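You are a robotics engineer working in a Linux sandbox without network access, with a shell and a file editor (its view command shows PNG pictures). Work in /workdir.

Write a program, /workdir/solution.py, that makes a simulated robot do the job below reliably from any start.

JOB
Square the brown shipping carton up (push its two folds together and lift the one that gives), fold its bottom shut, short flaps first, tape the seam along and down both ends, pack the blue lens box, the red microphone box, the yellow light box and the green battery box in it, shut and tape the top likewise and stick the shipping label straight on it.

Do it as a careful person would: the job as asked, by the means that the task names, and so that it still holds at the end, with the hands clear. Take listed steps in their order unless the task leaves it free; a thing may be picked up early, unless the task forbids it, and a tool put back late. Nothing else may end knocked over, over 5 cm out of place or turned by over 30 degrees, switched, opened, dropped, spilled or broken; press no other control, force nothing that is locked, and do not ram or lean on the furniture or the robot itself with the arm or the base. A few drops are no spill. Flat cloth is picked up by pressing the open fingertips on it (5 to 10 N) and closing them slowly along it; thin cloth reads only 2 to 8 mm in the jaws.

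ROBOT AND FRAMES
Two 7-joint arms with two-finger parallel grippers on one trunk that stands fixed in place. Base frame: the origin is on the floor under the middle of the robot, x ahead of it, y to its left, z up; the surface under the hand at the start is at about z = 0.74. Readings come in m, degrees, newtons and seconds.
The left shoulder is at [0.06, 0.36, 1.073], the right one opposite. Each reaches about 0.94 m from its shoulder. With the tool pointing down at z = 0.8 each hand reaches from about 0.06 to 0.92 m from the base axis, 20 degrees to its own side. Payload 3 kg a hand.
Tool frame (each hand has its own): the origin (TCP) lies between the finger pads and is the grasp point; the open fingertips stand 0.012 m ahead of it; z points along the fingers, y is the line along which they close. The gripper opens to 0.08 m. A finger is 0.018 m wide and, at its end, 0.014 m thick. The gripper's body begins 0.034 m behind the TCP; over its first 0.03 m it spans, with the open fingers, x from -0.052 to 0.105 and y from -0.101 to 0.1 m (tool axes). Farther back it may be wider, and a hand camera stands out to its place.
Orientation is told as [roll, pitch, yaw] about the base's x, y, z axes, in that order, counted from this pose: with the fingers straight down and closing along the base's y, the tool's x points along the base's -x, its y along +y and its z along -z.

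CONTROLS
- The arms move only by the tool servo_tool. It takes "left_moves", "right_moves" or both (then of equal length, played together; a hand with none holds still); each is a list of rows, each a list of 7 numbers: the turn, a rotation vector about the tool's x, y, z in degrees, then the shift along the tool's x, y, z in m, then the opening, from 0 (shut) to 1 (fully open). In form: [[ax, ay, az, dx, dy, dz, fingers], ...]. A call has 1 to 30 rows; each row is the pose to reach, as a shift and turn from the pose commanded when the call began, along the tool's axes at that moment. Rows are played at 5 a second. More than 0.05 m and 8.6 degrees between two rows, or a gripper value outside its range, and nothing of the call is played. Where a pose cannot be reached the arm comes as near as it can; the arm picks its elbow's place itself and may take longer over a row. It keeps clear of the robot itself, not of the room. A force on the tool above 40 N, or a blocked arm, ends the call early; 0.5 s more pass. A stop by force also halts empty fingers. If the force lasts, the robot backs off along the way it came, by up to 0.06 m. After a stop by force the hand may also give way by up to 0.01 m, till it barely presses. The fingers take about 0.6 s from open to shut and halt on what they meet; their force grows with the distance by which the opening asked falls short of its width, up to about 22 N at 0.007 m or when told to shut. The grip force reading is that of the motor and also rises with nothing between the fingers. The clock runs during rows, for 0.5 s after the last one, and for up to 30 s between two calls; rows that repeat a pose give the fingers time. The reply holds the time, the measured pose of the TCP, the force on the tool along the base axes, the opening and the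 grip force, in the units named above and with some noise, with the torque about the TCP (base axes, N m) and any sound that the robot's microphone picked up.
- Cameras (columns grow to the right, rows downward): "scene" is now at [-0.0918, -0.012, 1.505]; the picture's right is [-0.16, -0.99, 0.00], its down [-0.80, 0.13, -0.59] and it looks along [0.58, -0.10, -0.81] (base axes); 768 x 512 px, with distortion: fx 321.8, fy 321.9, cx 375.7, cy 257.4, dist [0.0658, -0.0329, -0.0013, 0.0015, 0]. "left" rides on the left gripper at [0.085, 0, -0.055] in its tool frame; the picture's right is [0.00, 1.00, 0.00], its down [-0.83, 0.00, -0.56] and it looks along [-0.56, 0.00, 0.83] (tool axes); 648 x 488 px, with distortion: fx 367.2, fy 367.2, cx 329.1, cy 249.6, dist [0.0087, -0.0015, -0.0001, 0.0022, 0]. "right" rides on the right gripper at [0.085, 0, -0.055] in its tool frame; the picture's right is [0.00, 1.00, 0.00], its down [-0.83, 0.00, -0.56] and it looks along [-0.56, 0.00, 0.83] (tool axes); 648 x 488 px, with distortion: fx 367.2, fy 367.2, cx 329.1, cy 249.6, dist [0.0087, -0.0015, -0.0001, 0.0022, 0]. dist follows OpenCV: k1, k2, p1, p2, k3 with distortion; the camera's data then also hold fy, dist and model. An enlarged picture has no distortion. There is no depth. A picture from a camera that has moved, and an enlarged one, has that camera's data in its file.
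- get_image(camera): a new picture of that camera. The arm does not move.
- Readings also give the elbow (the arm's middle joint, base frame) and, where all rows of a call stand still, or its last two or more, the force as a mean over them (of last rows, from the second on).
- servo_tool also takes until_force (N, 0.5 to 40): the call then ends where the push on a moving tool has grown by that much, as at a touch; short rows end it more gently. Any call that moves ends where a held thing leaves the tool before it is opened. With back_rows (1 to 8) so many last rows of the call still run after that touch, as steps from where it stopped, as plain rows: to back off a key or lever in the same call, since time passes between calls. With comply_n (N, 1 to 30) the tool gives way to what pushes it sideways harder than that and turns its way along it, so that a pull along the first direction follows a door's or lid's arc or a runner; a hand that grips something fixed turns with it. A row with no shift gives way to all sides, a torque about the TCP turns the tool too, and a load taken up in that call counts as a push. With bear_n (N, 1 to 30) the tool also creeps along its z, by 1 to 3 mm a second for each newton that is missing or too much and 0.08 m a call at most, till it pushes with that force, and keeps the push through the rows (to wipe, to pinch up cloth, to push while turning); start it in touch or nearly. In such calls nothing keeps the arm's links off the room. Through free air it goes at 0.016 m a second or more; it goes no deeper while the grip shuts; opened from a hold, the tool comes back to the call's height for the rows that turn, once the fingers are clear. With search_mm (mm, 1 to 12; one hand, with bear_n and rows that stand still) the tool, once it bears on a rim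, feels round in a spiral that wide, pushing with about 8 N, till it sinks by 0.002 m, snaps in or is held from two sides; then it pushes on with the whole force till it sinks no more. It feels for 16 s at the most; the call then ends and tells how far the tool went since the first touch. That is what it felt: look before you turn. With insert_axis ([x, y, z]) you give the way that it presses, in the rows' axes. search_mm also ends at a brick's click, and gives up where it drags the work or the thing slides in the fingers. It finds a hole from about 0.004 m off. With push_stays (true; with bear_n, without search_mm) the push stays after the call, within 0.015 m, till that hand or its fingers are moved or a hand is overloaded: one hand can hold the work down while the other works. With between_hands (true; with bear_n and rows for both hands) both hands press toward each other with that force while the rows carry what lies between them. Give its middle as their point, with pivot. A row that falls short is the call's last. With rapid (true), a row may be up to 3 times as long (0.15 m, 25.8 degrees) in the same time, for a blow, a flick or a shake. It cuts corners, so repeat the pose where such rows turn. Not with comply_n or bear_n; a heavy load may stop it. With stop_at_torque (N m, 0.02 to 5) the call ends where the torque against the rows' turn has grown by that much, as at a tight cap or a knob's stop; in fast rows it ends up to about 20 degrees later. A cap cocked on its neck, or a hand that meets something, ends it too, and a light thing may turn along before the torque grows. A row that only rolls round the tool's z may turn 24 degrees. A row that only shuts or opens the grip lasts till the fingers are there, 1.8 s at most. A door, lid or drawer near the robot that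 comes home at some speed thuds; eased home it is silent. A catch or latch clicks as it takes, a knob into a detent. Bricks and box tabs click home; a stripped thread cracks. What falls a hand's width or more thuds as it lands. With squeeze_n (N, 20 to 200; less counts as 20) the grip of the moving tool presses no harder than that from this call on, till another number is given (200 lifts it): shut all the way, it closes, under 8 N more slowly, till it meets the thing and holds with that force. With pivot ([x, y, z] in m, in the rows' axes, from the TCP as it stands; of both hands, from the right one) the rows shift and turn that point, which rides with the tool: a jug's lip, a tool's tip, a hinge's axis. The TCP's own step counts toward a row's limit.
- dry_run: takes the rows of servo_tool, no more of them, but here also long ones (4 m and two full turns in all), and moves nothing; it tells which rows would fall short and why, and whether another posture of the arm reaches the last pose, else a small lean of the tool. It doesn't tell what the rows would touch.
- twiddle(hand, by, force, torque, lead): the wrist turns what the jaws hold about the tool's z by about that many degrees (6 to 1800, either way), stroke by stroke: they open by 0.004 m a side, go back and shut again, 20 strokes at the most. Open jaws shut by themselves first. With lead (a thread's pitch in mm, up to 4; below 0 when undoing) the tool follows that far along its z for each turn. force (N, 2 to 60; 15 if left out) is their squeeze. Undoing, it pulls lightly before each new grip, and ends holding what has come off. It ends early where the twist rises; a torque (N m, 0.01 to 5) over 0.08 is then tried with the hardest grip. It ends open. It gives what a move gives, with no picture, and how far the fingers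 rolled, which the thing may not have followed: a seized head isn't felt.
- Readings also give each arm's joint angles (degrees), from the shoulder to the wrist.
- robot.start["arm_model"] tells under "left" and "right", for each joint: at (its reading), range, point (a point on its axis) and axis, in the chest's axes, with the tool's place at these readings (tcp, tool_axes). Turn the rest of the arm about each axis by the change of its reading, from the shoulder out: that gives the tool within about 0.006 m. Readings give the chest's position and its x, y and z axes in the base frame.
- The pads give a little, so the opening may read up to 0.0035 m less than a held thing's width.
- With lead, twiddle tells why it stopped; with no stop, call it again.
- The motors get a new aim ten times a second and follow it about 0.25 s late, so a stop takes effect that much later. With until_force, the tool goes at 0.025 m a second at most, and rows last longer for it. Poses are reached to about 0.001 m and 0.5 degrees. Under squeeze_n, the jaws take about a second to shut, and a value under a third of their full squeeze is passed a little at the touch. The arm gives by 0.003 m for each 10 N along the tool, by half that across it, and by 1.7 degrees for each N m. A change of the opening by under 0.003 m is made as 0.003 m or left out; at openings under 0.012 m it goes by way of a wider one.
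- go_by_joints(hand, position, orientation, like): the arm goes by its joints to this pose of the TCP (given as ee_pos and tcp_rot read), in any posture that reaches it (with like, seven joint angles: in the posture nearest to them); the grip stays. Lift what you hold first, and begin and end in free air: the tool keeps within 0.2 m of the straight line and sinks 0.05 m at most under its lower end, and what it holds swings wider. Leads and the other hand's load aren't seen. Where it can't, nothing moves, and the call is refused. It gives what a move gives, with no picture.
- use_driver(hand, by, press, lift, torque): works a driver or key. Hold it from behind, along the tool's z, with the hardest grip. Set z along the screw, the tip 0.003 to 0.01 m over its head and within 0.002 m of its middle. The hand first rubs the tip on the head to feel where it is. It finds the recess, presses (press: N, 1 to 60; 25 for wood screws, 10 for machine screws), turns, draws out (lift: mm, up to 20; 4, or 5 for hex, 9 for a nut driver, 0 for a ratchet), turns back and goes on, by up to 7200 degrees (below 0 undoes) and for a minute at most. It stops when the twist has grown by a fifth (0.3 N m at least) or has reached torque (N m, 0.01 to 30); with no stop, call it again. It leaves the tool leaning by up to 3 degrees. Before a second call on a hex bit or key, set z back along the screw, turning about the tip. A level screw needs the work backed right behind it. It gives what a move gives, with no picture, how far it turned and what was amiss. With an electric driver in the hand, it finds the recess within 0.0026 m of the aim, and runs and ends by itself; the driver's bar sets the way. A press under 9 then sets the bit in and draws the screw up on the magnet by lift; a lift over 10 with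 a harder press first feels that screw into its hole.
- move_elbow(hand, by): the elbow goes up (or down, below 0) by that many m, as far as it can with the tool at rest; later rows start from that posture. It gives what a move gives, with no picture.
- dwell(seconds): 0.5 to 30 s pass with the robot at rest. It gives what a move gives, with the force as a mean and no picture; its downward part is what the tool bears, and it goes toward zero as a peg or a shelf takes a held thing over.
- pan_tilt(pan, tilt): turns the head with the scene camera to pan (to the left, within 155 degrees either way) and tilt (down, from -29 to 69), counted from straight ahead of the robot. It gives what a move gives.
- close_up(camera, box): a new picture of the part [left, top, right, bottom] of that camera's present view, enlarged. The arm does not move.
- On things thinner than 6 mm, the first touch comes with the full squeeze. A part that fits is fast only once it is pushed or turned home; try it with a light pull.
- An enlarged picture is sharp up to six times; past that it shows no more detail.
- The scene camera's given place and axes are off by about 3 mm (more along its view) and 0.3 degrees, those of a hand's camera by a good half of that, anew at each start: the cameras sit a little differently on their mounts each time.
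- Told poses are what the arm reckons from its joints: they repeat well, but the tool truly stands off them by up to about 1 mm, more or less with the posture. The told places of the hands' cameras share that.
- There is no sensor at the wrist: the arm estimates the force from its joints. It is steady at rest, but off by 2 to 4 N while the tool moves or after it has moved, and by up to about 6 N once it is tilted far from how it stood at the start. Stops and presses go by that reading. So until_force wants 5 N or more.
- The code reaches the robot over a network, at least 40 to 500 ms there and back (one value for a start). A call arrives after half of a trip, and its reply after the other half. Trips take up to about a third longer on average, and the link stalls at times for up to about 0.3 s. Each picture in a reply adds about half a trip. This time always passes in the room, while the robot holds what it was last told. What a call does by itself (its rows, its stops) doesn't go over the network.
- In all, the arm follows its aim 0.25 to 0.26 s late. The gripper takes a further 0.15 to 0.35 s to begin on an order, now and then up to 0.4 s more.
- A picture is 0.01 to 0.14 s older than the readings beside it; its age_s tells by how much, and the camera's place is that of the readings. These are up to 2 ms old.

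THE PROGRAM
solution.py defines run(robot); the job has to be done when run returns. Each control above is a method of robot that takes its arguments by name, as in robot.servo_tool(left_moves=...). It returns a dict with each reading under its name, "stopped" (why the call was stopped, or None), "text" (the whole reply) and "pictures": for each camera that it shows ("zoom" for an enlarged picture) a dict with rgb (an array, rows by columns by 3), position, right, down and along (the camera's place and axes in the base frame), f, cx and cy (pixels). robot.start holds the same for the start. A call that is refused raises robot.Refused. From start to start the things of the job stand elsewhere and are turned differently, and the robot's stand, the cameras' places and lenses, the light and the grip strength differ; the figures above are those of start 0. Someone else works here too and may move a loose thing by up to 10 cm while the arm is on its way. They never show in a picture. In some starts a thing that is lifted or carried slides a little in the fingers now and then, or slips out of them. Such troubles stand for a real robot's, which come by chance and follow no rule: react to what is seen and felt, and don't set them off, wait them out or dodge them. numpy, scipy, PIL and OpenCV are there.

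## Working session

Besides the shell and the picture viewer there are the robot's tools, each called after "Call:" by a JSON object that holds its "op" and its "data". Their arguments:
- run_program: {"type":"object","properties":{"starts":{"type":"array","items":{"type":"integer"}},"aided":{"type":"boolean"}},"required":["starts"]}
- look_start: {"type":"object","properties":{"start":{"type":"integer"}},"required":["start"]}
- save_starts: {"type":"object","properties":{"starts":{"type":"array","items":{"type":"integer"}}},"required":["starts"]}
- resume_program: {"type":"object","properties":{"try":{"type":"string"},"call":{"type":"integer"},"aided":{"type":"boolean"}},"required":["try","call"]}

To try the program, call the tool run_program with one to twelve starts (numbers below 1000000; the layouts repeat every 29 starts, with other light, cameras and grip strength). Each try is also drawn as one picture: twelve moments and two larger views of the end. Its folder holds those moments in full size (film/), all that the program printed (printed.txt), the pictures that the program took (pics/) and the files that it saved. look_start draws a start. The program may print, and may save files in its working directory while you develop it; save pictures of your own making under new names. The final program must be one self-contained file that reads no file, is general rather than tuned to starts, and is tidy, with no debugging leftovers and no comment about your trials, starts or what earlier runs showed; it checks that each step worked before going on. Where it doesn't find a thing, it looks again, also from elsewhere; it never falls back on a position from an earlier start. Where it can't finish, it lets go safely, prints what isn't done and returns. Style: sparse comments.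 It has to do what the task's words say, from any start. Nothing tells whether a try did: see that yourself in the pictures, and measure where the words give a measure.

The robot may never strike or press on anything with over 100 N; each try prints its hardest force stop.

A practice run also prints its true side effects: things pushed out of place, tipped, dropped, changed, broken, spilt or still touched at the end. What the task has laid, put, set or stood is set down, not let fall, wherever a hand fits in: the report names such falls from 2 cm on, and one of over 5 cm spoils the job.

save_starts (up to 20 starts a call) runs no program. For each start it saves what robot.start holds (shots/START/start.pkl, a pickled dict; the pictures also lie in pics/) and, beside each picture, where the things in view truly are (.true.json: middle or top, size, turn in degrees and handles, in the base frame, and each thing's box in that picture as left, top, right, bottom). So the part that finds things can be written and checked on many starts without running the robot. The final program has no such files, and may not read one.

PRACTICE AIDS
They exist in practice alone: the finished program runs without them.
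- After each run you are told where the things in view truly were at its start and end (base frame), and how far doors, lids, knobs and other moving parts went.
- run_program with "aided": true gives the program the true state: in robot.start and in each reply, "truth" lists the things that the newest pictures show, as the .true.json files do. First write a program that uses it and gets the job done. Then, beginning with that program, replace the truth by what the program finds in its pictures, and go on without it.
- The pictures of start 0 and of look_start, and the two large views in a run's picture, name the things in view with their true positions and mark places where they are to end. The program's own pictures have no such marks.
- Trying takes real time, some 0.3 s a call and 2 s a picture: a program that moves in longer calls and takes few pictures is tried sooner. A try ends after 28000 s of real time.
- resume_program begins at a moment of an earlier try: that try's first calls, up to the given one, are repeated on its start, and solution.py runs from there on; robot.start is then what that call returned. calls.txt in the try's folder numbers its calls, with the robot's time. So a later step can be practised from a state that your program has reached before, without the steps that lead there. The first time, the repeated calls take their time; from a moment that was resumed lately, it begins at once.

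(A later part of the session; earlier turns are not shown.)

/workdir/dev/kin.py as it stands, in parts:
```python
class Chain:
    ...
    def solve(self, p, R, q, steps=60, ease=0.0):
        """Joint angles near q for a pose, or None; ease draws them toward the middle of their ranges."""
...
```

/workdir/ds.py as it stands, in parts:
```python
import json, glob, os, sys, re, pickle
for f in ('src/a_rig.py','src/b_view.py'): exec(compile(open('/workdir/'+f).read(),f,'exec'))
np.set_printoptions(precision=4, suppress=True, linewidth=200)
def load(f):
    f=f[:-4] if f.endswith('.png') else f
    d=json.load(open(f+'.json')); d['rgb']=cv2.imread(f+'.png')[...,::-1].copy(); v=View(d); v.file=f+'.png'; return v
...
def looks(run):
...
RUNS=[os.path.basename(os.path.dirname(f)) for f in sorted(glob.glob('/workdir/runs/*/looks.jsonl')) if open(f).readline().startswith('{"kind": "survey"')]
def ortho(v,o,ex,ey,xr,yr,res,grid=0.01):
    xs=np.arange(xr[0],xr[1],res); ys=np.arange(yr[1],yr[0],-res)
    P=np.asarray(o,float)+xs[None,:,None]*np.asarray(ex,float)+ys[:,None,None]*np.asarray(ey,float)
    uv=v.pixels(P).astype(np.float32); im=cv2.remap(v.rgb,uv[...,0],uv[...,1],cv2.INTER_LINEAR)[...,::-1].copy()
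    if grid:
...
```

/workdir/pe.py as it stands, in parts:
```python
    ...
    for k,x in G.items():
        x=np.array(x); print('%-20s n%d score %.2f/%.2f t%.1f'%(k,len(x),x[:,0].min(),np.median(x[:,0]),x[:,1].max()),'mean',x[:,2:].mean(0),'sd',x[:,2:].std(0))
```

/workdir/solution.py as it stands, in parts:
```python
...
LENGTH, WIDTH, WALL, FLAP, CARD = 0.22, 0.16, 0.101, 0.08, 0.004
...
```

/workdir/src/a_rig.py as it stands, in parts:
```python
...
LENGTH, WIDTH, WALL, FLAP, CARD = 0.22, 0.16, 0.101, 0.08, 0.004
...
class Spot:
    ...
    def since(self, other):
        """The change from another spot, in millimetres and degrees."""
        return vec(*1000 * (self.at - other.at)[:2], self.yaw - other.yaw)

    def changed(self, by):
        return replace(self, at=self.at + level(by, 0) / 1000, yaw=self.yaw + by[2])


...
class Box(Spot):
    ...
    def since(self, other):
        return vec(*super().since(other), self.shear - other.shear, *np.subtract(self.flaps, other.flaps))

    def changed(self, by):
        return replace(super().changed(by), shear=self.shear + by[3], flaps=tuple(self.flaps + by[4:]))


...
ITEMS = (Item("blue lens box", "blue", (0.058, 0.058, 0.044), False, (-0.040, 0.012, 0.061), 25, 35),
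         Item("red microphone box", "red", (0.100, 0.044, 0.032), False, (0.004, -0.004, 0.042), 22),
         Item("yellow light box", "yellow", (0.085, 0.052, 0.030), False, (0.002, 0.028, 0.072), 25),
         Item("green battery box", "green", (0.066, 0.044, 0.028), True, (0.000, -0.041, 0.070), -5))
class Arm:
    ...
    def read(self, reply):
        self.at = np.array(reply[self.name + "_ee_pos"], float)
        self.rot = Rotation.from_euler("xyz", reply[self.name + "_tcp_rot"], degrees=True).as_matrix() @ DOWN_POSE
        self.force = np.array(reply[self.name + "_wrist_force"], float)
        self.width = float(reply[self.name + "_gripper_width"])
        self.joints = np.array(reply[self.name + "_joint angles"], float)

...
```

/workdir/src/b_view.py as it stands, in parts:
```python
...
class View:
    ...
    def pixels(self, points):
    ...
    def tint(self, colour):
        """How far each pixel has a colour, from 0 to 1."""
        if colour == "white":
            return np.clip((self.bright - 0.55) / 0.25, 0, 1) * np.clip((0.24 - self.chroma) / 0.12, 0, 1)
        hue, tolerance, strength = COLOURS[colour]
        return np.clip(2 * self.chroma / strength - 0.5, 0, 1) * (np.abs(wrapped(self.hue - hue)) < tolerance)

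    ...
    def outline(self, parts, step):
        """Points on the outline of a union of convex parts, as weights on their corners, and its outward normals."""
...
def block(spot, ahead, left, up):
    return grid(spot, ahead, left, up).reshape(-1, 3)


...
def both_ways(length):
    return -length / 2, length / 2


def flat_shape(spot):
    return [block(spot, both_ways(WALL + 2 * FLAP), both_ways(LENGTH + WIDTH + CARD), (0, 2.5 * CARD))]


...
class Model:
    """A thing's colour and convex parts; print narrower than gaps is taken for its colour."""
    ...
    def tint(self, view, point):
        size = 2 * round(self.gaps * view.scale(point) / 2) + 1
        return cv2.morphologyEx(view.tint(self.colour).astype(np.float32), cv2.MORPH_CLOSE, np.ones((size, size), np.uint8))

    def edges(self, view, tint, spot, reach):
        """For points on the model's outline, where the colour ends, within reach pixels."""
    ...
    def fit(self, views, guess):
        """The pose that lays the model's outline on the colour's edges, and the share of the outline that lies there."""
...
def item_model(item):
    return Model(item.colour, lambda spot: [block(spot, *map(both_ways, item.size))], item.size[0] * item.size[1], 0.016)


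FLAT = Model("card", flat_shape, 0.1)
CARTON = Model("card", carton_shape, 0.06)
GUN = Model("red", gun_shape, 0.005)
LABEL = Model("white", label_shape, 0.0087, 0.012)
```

```bash
cd /workdir; ls dev runs | head -120
```

```text
dev:
box.py
cart.py
core.py
dbg.py
dbg2.txt
dry.py
e1.py
e10.py
e11.py
e12.py
e13.py
e14.py
e15.py
e16.py
e17.py
e18.py
e19.py
e2.py
e2_square.py
e3.py
e4.py
e5.py
e6.py
e7.py
e8.py
e9.py
f1.py
f2.py
f3.py
gun.py
kin.py
tb.py
truth.py

runs:
003_start1
004_start0
005_start0
006_start0
007_start0
008_start0
009_start19
010_start25
011_start25
012_start25
013_start25
014_start25
015_start25
016_start25
017_start25
018_start25
019_start25
020_start25
021_start25
022_start25
023_start25
024_start25
025_start25
026_start25
027_start25
028_start25
029_start25
030_start25
031_start25
032_start25
033_start25
034_start25
035_start25
036_start25
037_start25
038_start25
039_start30
039_start34
039_start35
040_start30
041_start30
041_start34
041_start35
041_start39
041_start49
041_start50
042_start30
042_start34
042_start47
042_start50
043_start50
044_start50
045_start50
046_start30
046_start34
046_start35
046_start47
047_start34
```

View /workdir/start0/pics/000_scene.png

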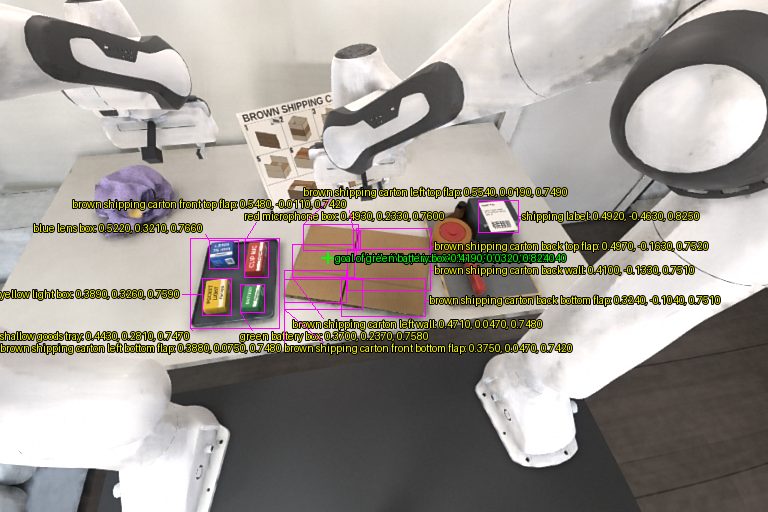

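```bash
cd /workdir; cat > ov.py <<'E'
"""ov.py out kind idx...: overlay the fitted model on recorded looks"""
exec(open('/workdir/ds.py').read())
def model(k): return {'flat':FLAT,'carton':CARTON,'gun':GUN,'label':LABEL}.get(k) or item_model([i for i in ITEMS if i.colour==k][0])
def overlay(v,M,s,z=1):
    im=cv2.resize(v.rgb[...,::-1],None,fx=z,fy=z,interpolation=cv2.INTER_CUBIC).copy(); parts=M.shape(s)
    w,n=v.outline(parts,4); P=v.pixels(w@np.vstack(parts))
    for p in P: cv2.circle(im,tuple(int(round(c*16)) for c in (p+.5)*z-.5),10,(255,255,0),-1,cv2.LINE_AA,4)
    return im
if __name__=='__main__':
    L=[l for r in RUNS for l in looks(r) if l['kind']==sys.argv[2]]; print(len(L))
    rows=[]
    for i in sys.argv[3:]:
        l=L[int(i)]; V=[load(f) for f in l['files'][:2]]; M=model(l['kind']); s,sc=M.fit(V,l['true']); print(i,l['run'],l['true'],s.since(l['true']),sc)
        rows.append(np.hstack([overlay(v,M,s) for v in V]))
    cv2.imwrite('v/'+sys.argv[1]+'.png',np.vstack(rows))
E
python3 ov.py a flat 0 5
```

```text
31
0 039_start30 Spot(at=array([0.4487, 0.1106, 0.74  ]), yaw=7.0) [ 0.1362 -5.8814 -0.3179] 0.44654088050314467
5 041_start34 Spot(at=array([ 0.6233, -0.0231,  0.74  ]), yaw=-18.0) [-2.2989 -3.9488 -0.7396] 0.46855345911949686
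```

View /workdir/v/a.png

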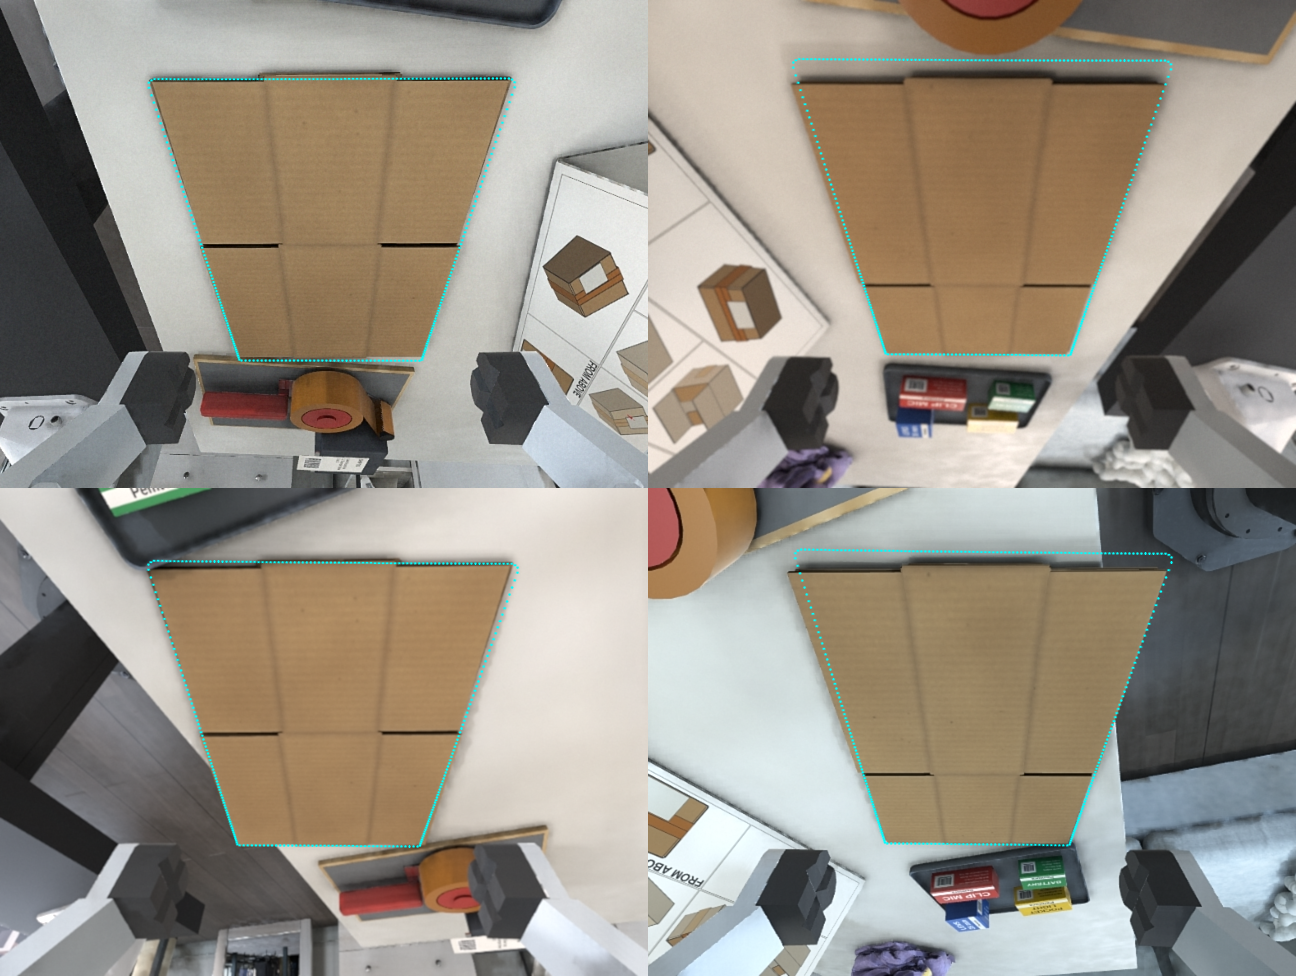

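```bash
cd /workdir; cat > cal.py <<'E'
"""calibrate shape parameters over recorded looks"""
exec(open('/workdir/ds.py').read())
def calibrate(L, colour, shape, area, p0, names, gaps=0, nv=2, rounds=3):
    p=np.array(p0,float); data=[]
    for l in L:
        V=[load(f) for f in l['files'][:nv]]; M=Model(colour,None,area,gaps); data.append([l,V,[M.tint(v,l['true'].at) for v in V],l['true']])
    for it in range(rounds):
        M=Model(colour,lambda s:shape(s,p),area,gaps); E=[]; sc=[]
        for d in data:
            d[3],s=M.fit(d[1],d[3]); sc.append(s); E.append([M.edges(v,t,d[3],10 if it==0 else 5) for v,t in zip(d[1],d[2])])
        # gauss-newton with the poses eliminated
        A=[];b=[]
        for d,e in zip(data,E):
            def res(q,c):
                C=np.vstack(shape(d[3].changed(c),q)); return np.concatenate([((v.pixels(w@C)-pp)*n).sum(1) for v,(w,n,pp,_) in zip(d[1],e)])
            c0=d[3].since(d[3]); r=res(p,c0); w=1/np.sqrt(1+(r/2)**2)
            Jq=np.column_stack([(res(p+1e-4*k,c0)-r)/0.1 for k in np.eye(len(p))])*w[:,None]; Jc=np.column_stack([(res(p,c0+.1*k)-r)/.1 for k in np.eye(len(c0))])*w[:,None]
            P=lambda X:X-Jc@np.linalg.solve(Jc.T@Jc+.05*np.eye(len(c0)),Jc.T@X)
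            A.append(P(Jq)); b.append(P(r*w))
        A=np.vstack(A); b=np.concatenate(b); dp=-np.linalg.solve(A.T@A+3*np.eye(len(p)),A.T@b); p+=dp/1000
        print(it,'score %.2f/%.2f'%(min(sc),np.median(sc)),' '.join('%s=%.4f'%a for a in zip(names,p)))
    D=[]
    for l,V,T,s in data:
        t=l['true']; d=s.since(t); d[:2]=1000*(s.at-t.at)@t.ahead,1000*(s.at-t.at)@t.left; D.append(d)
    print('mean',np.mean(D,0).round(1),'sd',np.std(D,0).round(1)); return p,data
E
cat > c1.py <<'E'
exec(open('/workdir/cal.py').read())
L=[l for r in RUNS for l in looks(r) if l['kind']=='flat'][::2]
def shape(s,p): return [block(s,both_ways(p[0]),both_ways(p[1]),(p[3],p[4])), block(s,both_ways(WALL),both_ways(p[2]),(p[3],p[4]))]
calibrate(L,'card',shape,0.1,[.261,.372,.38,0.002,.012],'W Lf L h0 h1'.split(),rounds=5)
E
time python3 c1.py
```

```text
0 score 0.47/0.63 W=0.2614 Lf=0.3718 L=0.3797 h0=0.0017 h1=0.0114
1 score 0.49/0.63 W=0.2617 Lf=0.3718 L=0.3797 h0=0.0018 h1=0.0112
2 score 0.48/0.64 W=0.2619 Lf=0.3719 L=0.3797 h0=0.0018 h1=0.0110
3 score 0.46/0.65 W=0.2621 Lf=0.3718 L=0.3797 h0=0.0017 h1=0.0109
4 score 0.45/0.65 W=0.2623 Lf=0.3717 L=0.3796 h0=0.0016 h1=0.0107
mean [-0.9  0.5  0. ] sd [1.3 0.7 0.2]
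real	0m7.234s
user	0m7.163s
sys	0m0.237s
```

```bash
cd /workdir; python3 - <<'E'
exec(open('ds.py').read())
L=[l for r in RUNS for l in looks(r) if l['kind']=='carton']
for i,l in enumerate(L):
    if l['run'] in('046_start34',): print(i,l['true'].at,l['true'].yaw,l['true'].flaps,l['true'].shear)
print(len(L))
E
```

```text
61 [ 0.556  -0.0365  0.922 ] 26.0 (0.1, 0.0, 0.1, 0.0) -1.7999999999999972
62 [ 0.557 -0.035  0.922] 27.0 (0.1, 0.0, 92.2, 92.9) 1.7000000000000028
63 [ 0.5575 -0.0365  0.922 ] 27.0 (43.0, 43.6, 92.1, 92.8) 2.4000000000000057
64 [0.5395 0.03   0.922 ] 0.0 (42.9, 43.5, 92.1, 92.8) 2.4000000000000057
65 [0.541 0.032 0.922] 0.0 (90.3, 90.3, 92.0, 92.7) 2.4000000000000057
66 [ 0.54  -0.037  0.843] 0.0 (1.2, 0.5, 0.1, -0.0) 2.4000000000000057
67 [ 0.537 -0.038  0.843] 0.0 (-41.1, -41.0, 0.1, -0.0) 2.4000000000000057
68 [ 0.539 -0.04   0.843] -1.0 (-40.9, -40.8, 0.1, -0.0) 2.4000000000000057
69 [ 0.535 -0.043  0.843] -1.0 (41.8, 42.6, 87.7, 87.6) 1.2000000000000028
70 [0.5405 0.03   0.843 ] 0.0 (41.5, 42.4, 87.7, 87.6) 1.2000000000000028
71 [0.5405 0.03   0.843 ] 0.0 (90.2, 90.1, 89.9, 89.9) 1.2000000000000028
72 [0.5385 0.0285 0.843 ] -1.0 (90.1, 90.1, 89.8, 89.8) 1.2000000000000028
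96
```

```bash
cd /workdir; python3 - <<'E'
import re
s=open('src/b_view.py').read()
s=s.replace('''    return [block(spot, both_ways(WALL + 2 * FLAP), both_ways(LENGTH + WIDTH + CARD), (0, 2.5 * CARD))]''','''    return [block(spot, both_ways(width), both_ways(LENGTH + WIDTH - slot), (CARD / 2, 0.011)) for width, slot in ((WALL, 0), (WALL + 2 * FLAP, 2 * CARD))]''')
open('src/b_view.py','w').write(s)
s=open('ov.py').read()
s=s.replace("    return im\n","""    t=M.tint(v,s.at); w,n,p,_=M.edges(v,t,s,4.0); g=((v.pixels(w@np.vstack(parts))-p)*n).sum(1)
    for q,e in zip(p,g): cv2.circle(im,tuple(int(round(c*16)) for c in (q+.5)*z-.5),24,(0,255,0) if abs(e)<2 else (0,0,255),-1,cv2.LINE_AA,4)
    return im
""")
open('ov.py','w').write(s)
E
python3 ov.py a flat 0 5
```

```text
31
0 039_start30 Spot(at=array([0.4487, 0.1106, 0.74  ]), yaw=7.0) [-0.7275  1.0663 -0.2099] 0.678125
5 041_start34 Spot(at=array([ 0.6233, -0.0231,  0.74  ]), yaw=-18.0) [ 1.4927 -0.2901  0.1665] 0.6666666666666666
```

View /workdir/v/a.png

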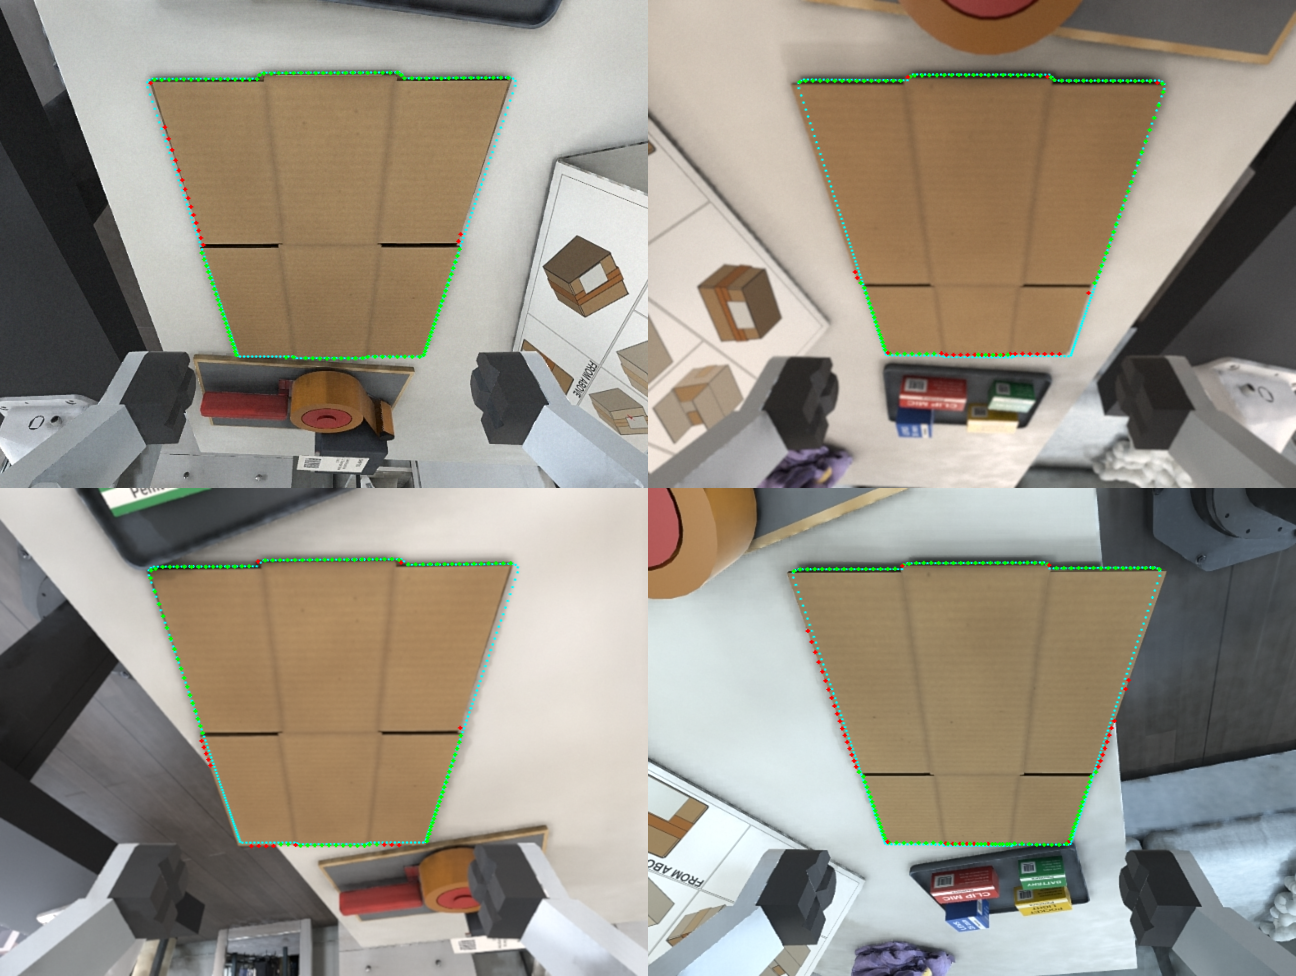

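```bash
cd /workdir; cat > c1.py <<'E'
exec(open('/workdir/cal.py').read())
L=[l for r in RUNS for l in looks(r) if l['kind']=='flat'][::2]
def shape(s,p):
    W,Ws,Lf,Lw,hb,hs,hl,hw=p
    return [block(s,both_ways(W),(-0.026,Lf/2),(0,hb)), block(s,both_ways(Ws),both_ways(Lf),(0,hs)), block(s,both_ways(W),(-Lf/2,0.026),(hl-CARD,hl)), block(s,both_ways(WALL),both_ways(Lw),(0,hw))]
calibrate(L,'card',shape,0.1,[.261,.253,.372,.38,0.004,.011,.014,.01],'W Ws Lf L hb hs hl hw'.split(),rounds=6)
E
time python3 c1.py
```

```text
0 score 0.59/0.75 W=0.2618 Ws=0.2555 Lf=0.3713 L=0.3792 hb=0.0036 hs=0.0094 hl=0.0138 hw=0.0100
1 score 0.54/0.80 W=0.2622 Ws=0.2573 Lf=0.3710 L=0.3789 hb=0.0035 hs=0.0083 hl=0.0138 hw=0.0101
2 score 0.47/0.81 W=0.2624 Ws=0.2584 Lf=0.3708 L=0.3787 hb=0.0035 hs=0.0076 hl=0.0139 hw=0.0101
3 score 0.50/0.81 W=0.2625 Ws=0.2589 Lf=0.3707 L=0.3787 hb=0.0035 hs=0.0073 hl=0.0139 hw=0.0101
4 score 0.52/0.81 W=0.2625 Ws=0.2592 Lf=0.3706 L=0.3786 hb=0.0036 hs=0.0071 hl=0.0139 hw=0.0101
5 score 0.53/0.81 W=0.2625 Ws=0.2593 Lf=0.3706 L=0.3786 hb=0.0038 hs=0.0070 hl=0.0140 hw=0.0101
mean [-0.3  0.9 -0. ] sd [1.2 1.1 0.4]
real	0m10.982s
user	0m11.006s
sys	0m0.147s
```

```bash
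cd /workdir; python3 ov.py a carton 61 63 67
```

```text
96
61 046_start34 Box(at=array([ 0.556 , -0.0365,  0.922 ]), yaw=26.0, flaps=(0.1, 0.0, 0.1, 0.0), shear=-1.7999999999999972) [-3.6159 -1.0351 -0.3358  4.6443 -4.8612  0.0561 -1.1272  0.9401] 0.6534391534391535
63 046_start34 Box(at=array([ 0.5575, -0.0365,  0.922 ]), yaw=27.0, flaps=(43.0, 43.6, 92.1, 92.8), shear=2.4000000000000057) [-2.648  -0.7948 -0.2156 -2.9348 -0.3866  0.5247  0.      0.    ] 0.5735294117647058
67 046_start34 Box(at=array([ 0.537, -0.038,  0.843]), yaw=0.0, flaps=(-41.1, -41.0, 0.1, -0.0), shear=2.4000000000000057) [ 1.3214  2.6217  0.2303 -1.1685 42.0772  0.1752  0.2414 -1.3819] 0.6445623342175066
```

View /workdir/v/a.png

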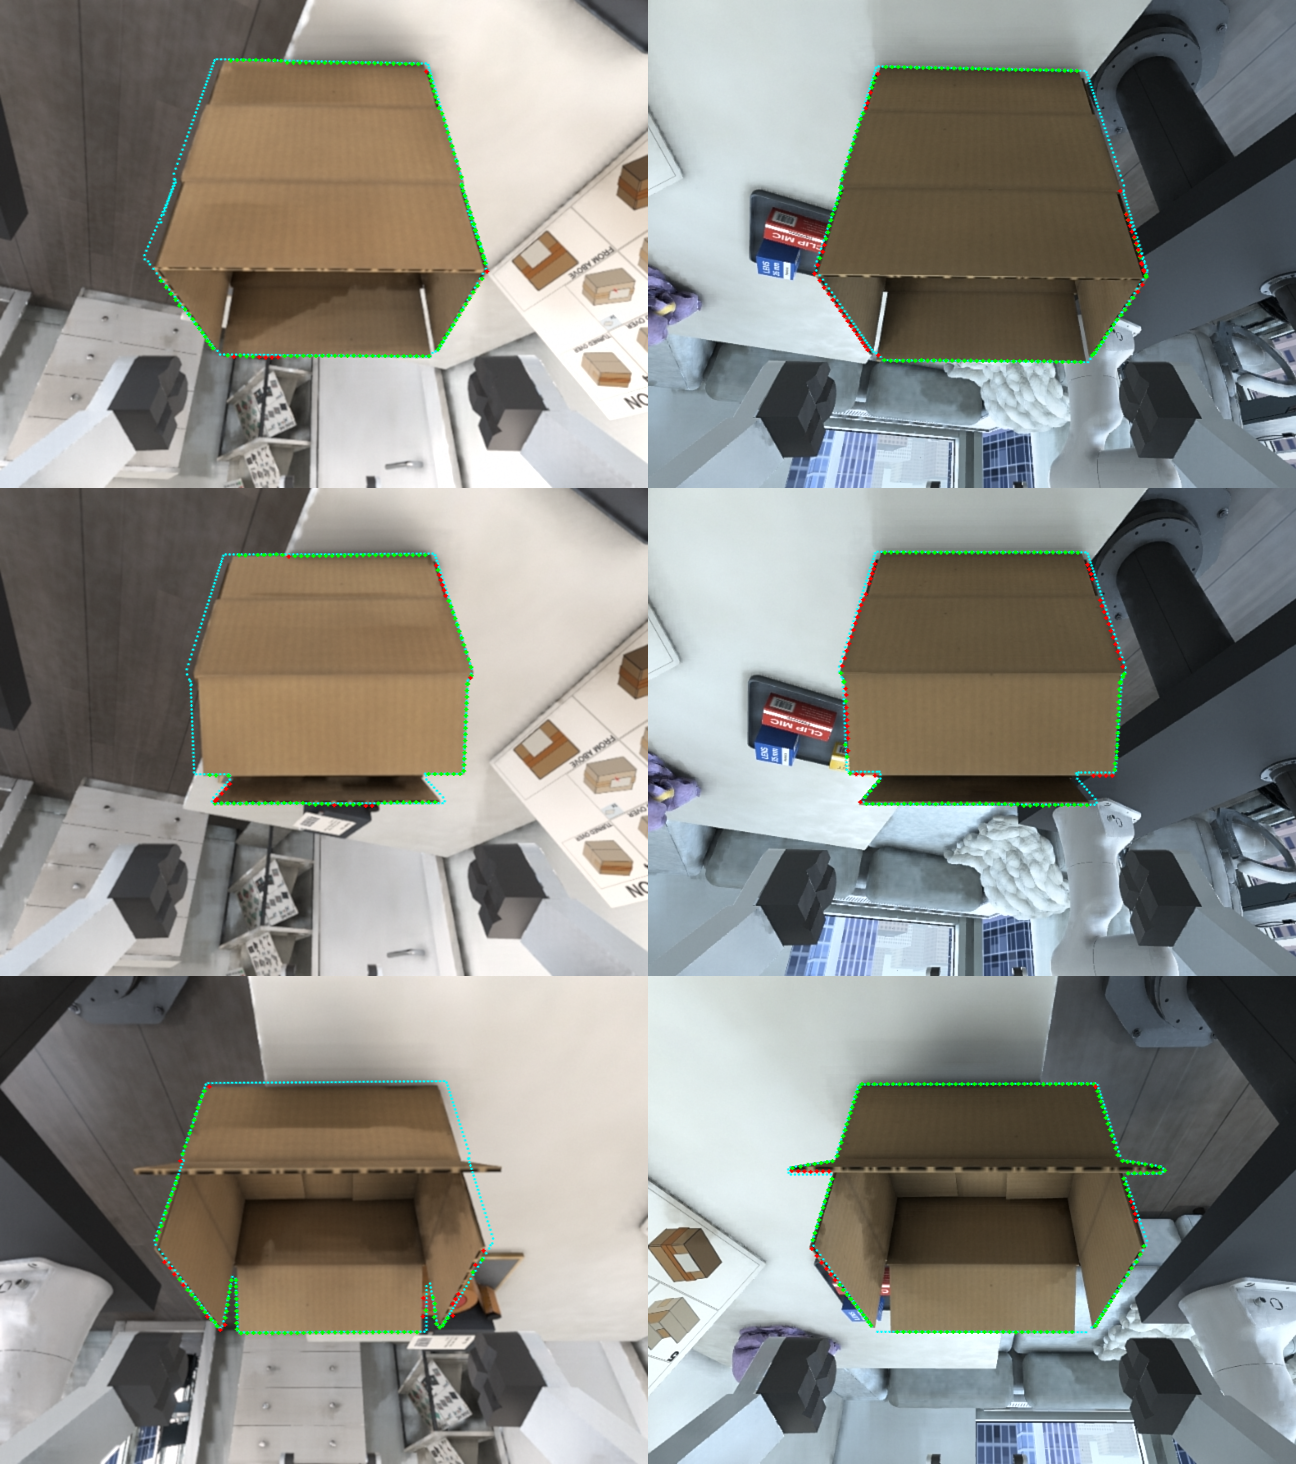

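```bash
cd /workdir; cat sheet.py | head -20; python3 sheet.py v/a.png 6 320 $(for i in $(seq 0 28); do ls shots/$i/pics/*scene.png; done)
```

```text
import sys,cv2,numpy as np,glob,os
# usage: sheet.py out cols width files...
out,cols,w=sys.argv[1],int(sys.argv[2]),int(sys.argv[3]); fs=sys.argv[4:]
h=w*3//4 if not all(cv2.imread(f).shape[1]==768 for f in fs) else w*2//3
ims=[]
for f in fs:
    im=cv2.imread(f); s=min(w/im.shape[1],h/im.shape[0]); im=cv2.resize(im,None,fx=s,fy=s,interpolation=cv2.INTER_AREA if s<1 else cv2.INTER_CUBIC)
    c=np.zeros((h,w,3),np.uint8); c[:im.shape[0],:im.shape[1]]=im[:h,:w]
    cv2.putText(c,os.path.basename(f)[:-4],(4,16),0,0.55,(0,0,255),2); ims.append(c)
while len(ims)%cols: ims.append(np.zeros_like(ims[0]))
cv2.imwrite(out,np.vstack([np.hstack(ims[i:i+cols]) for i in range(0,len(ims),cols)]))
```

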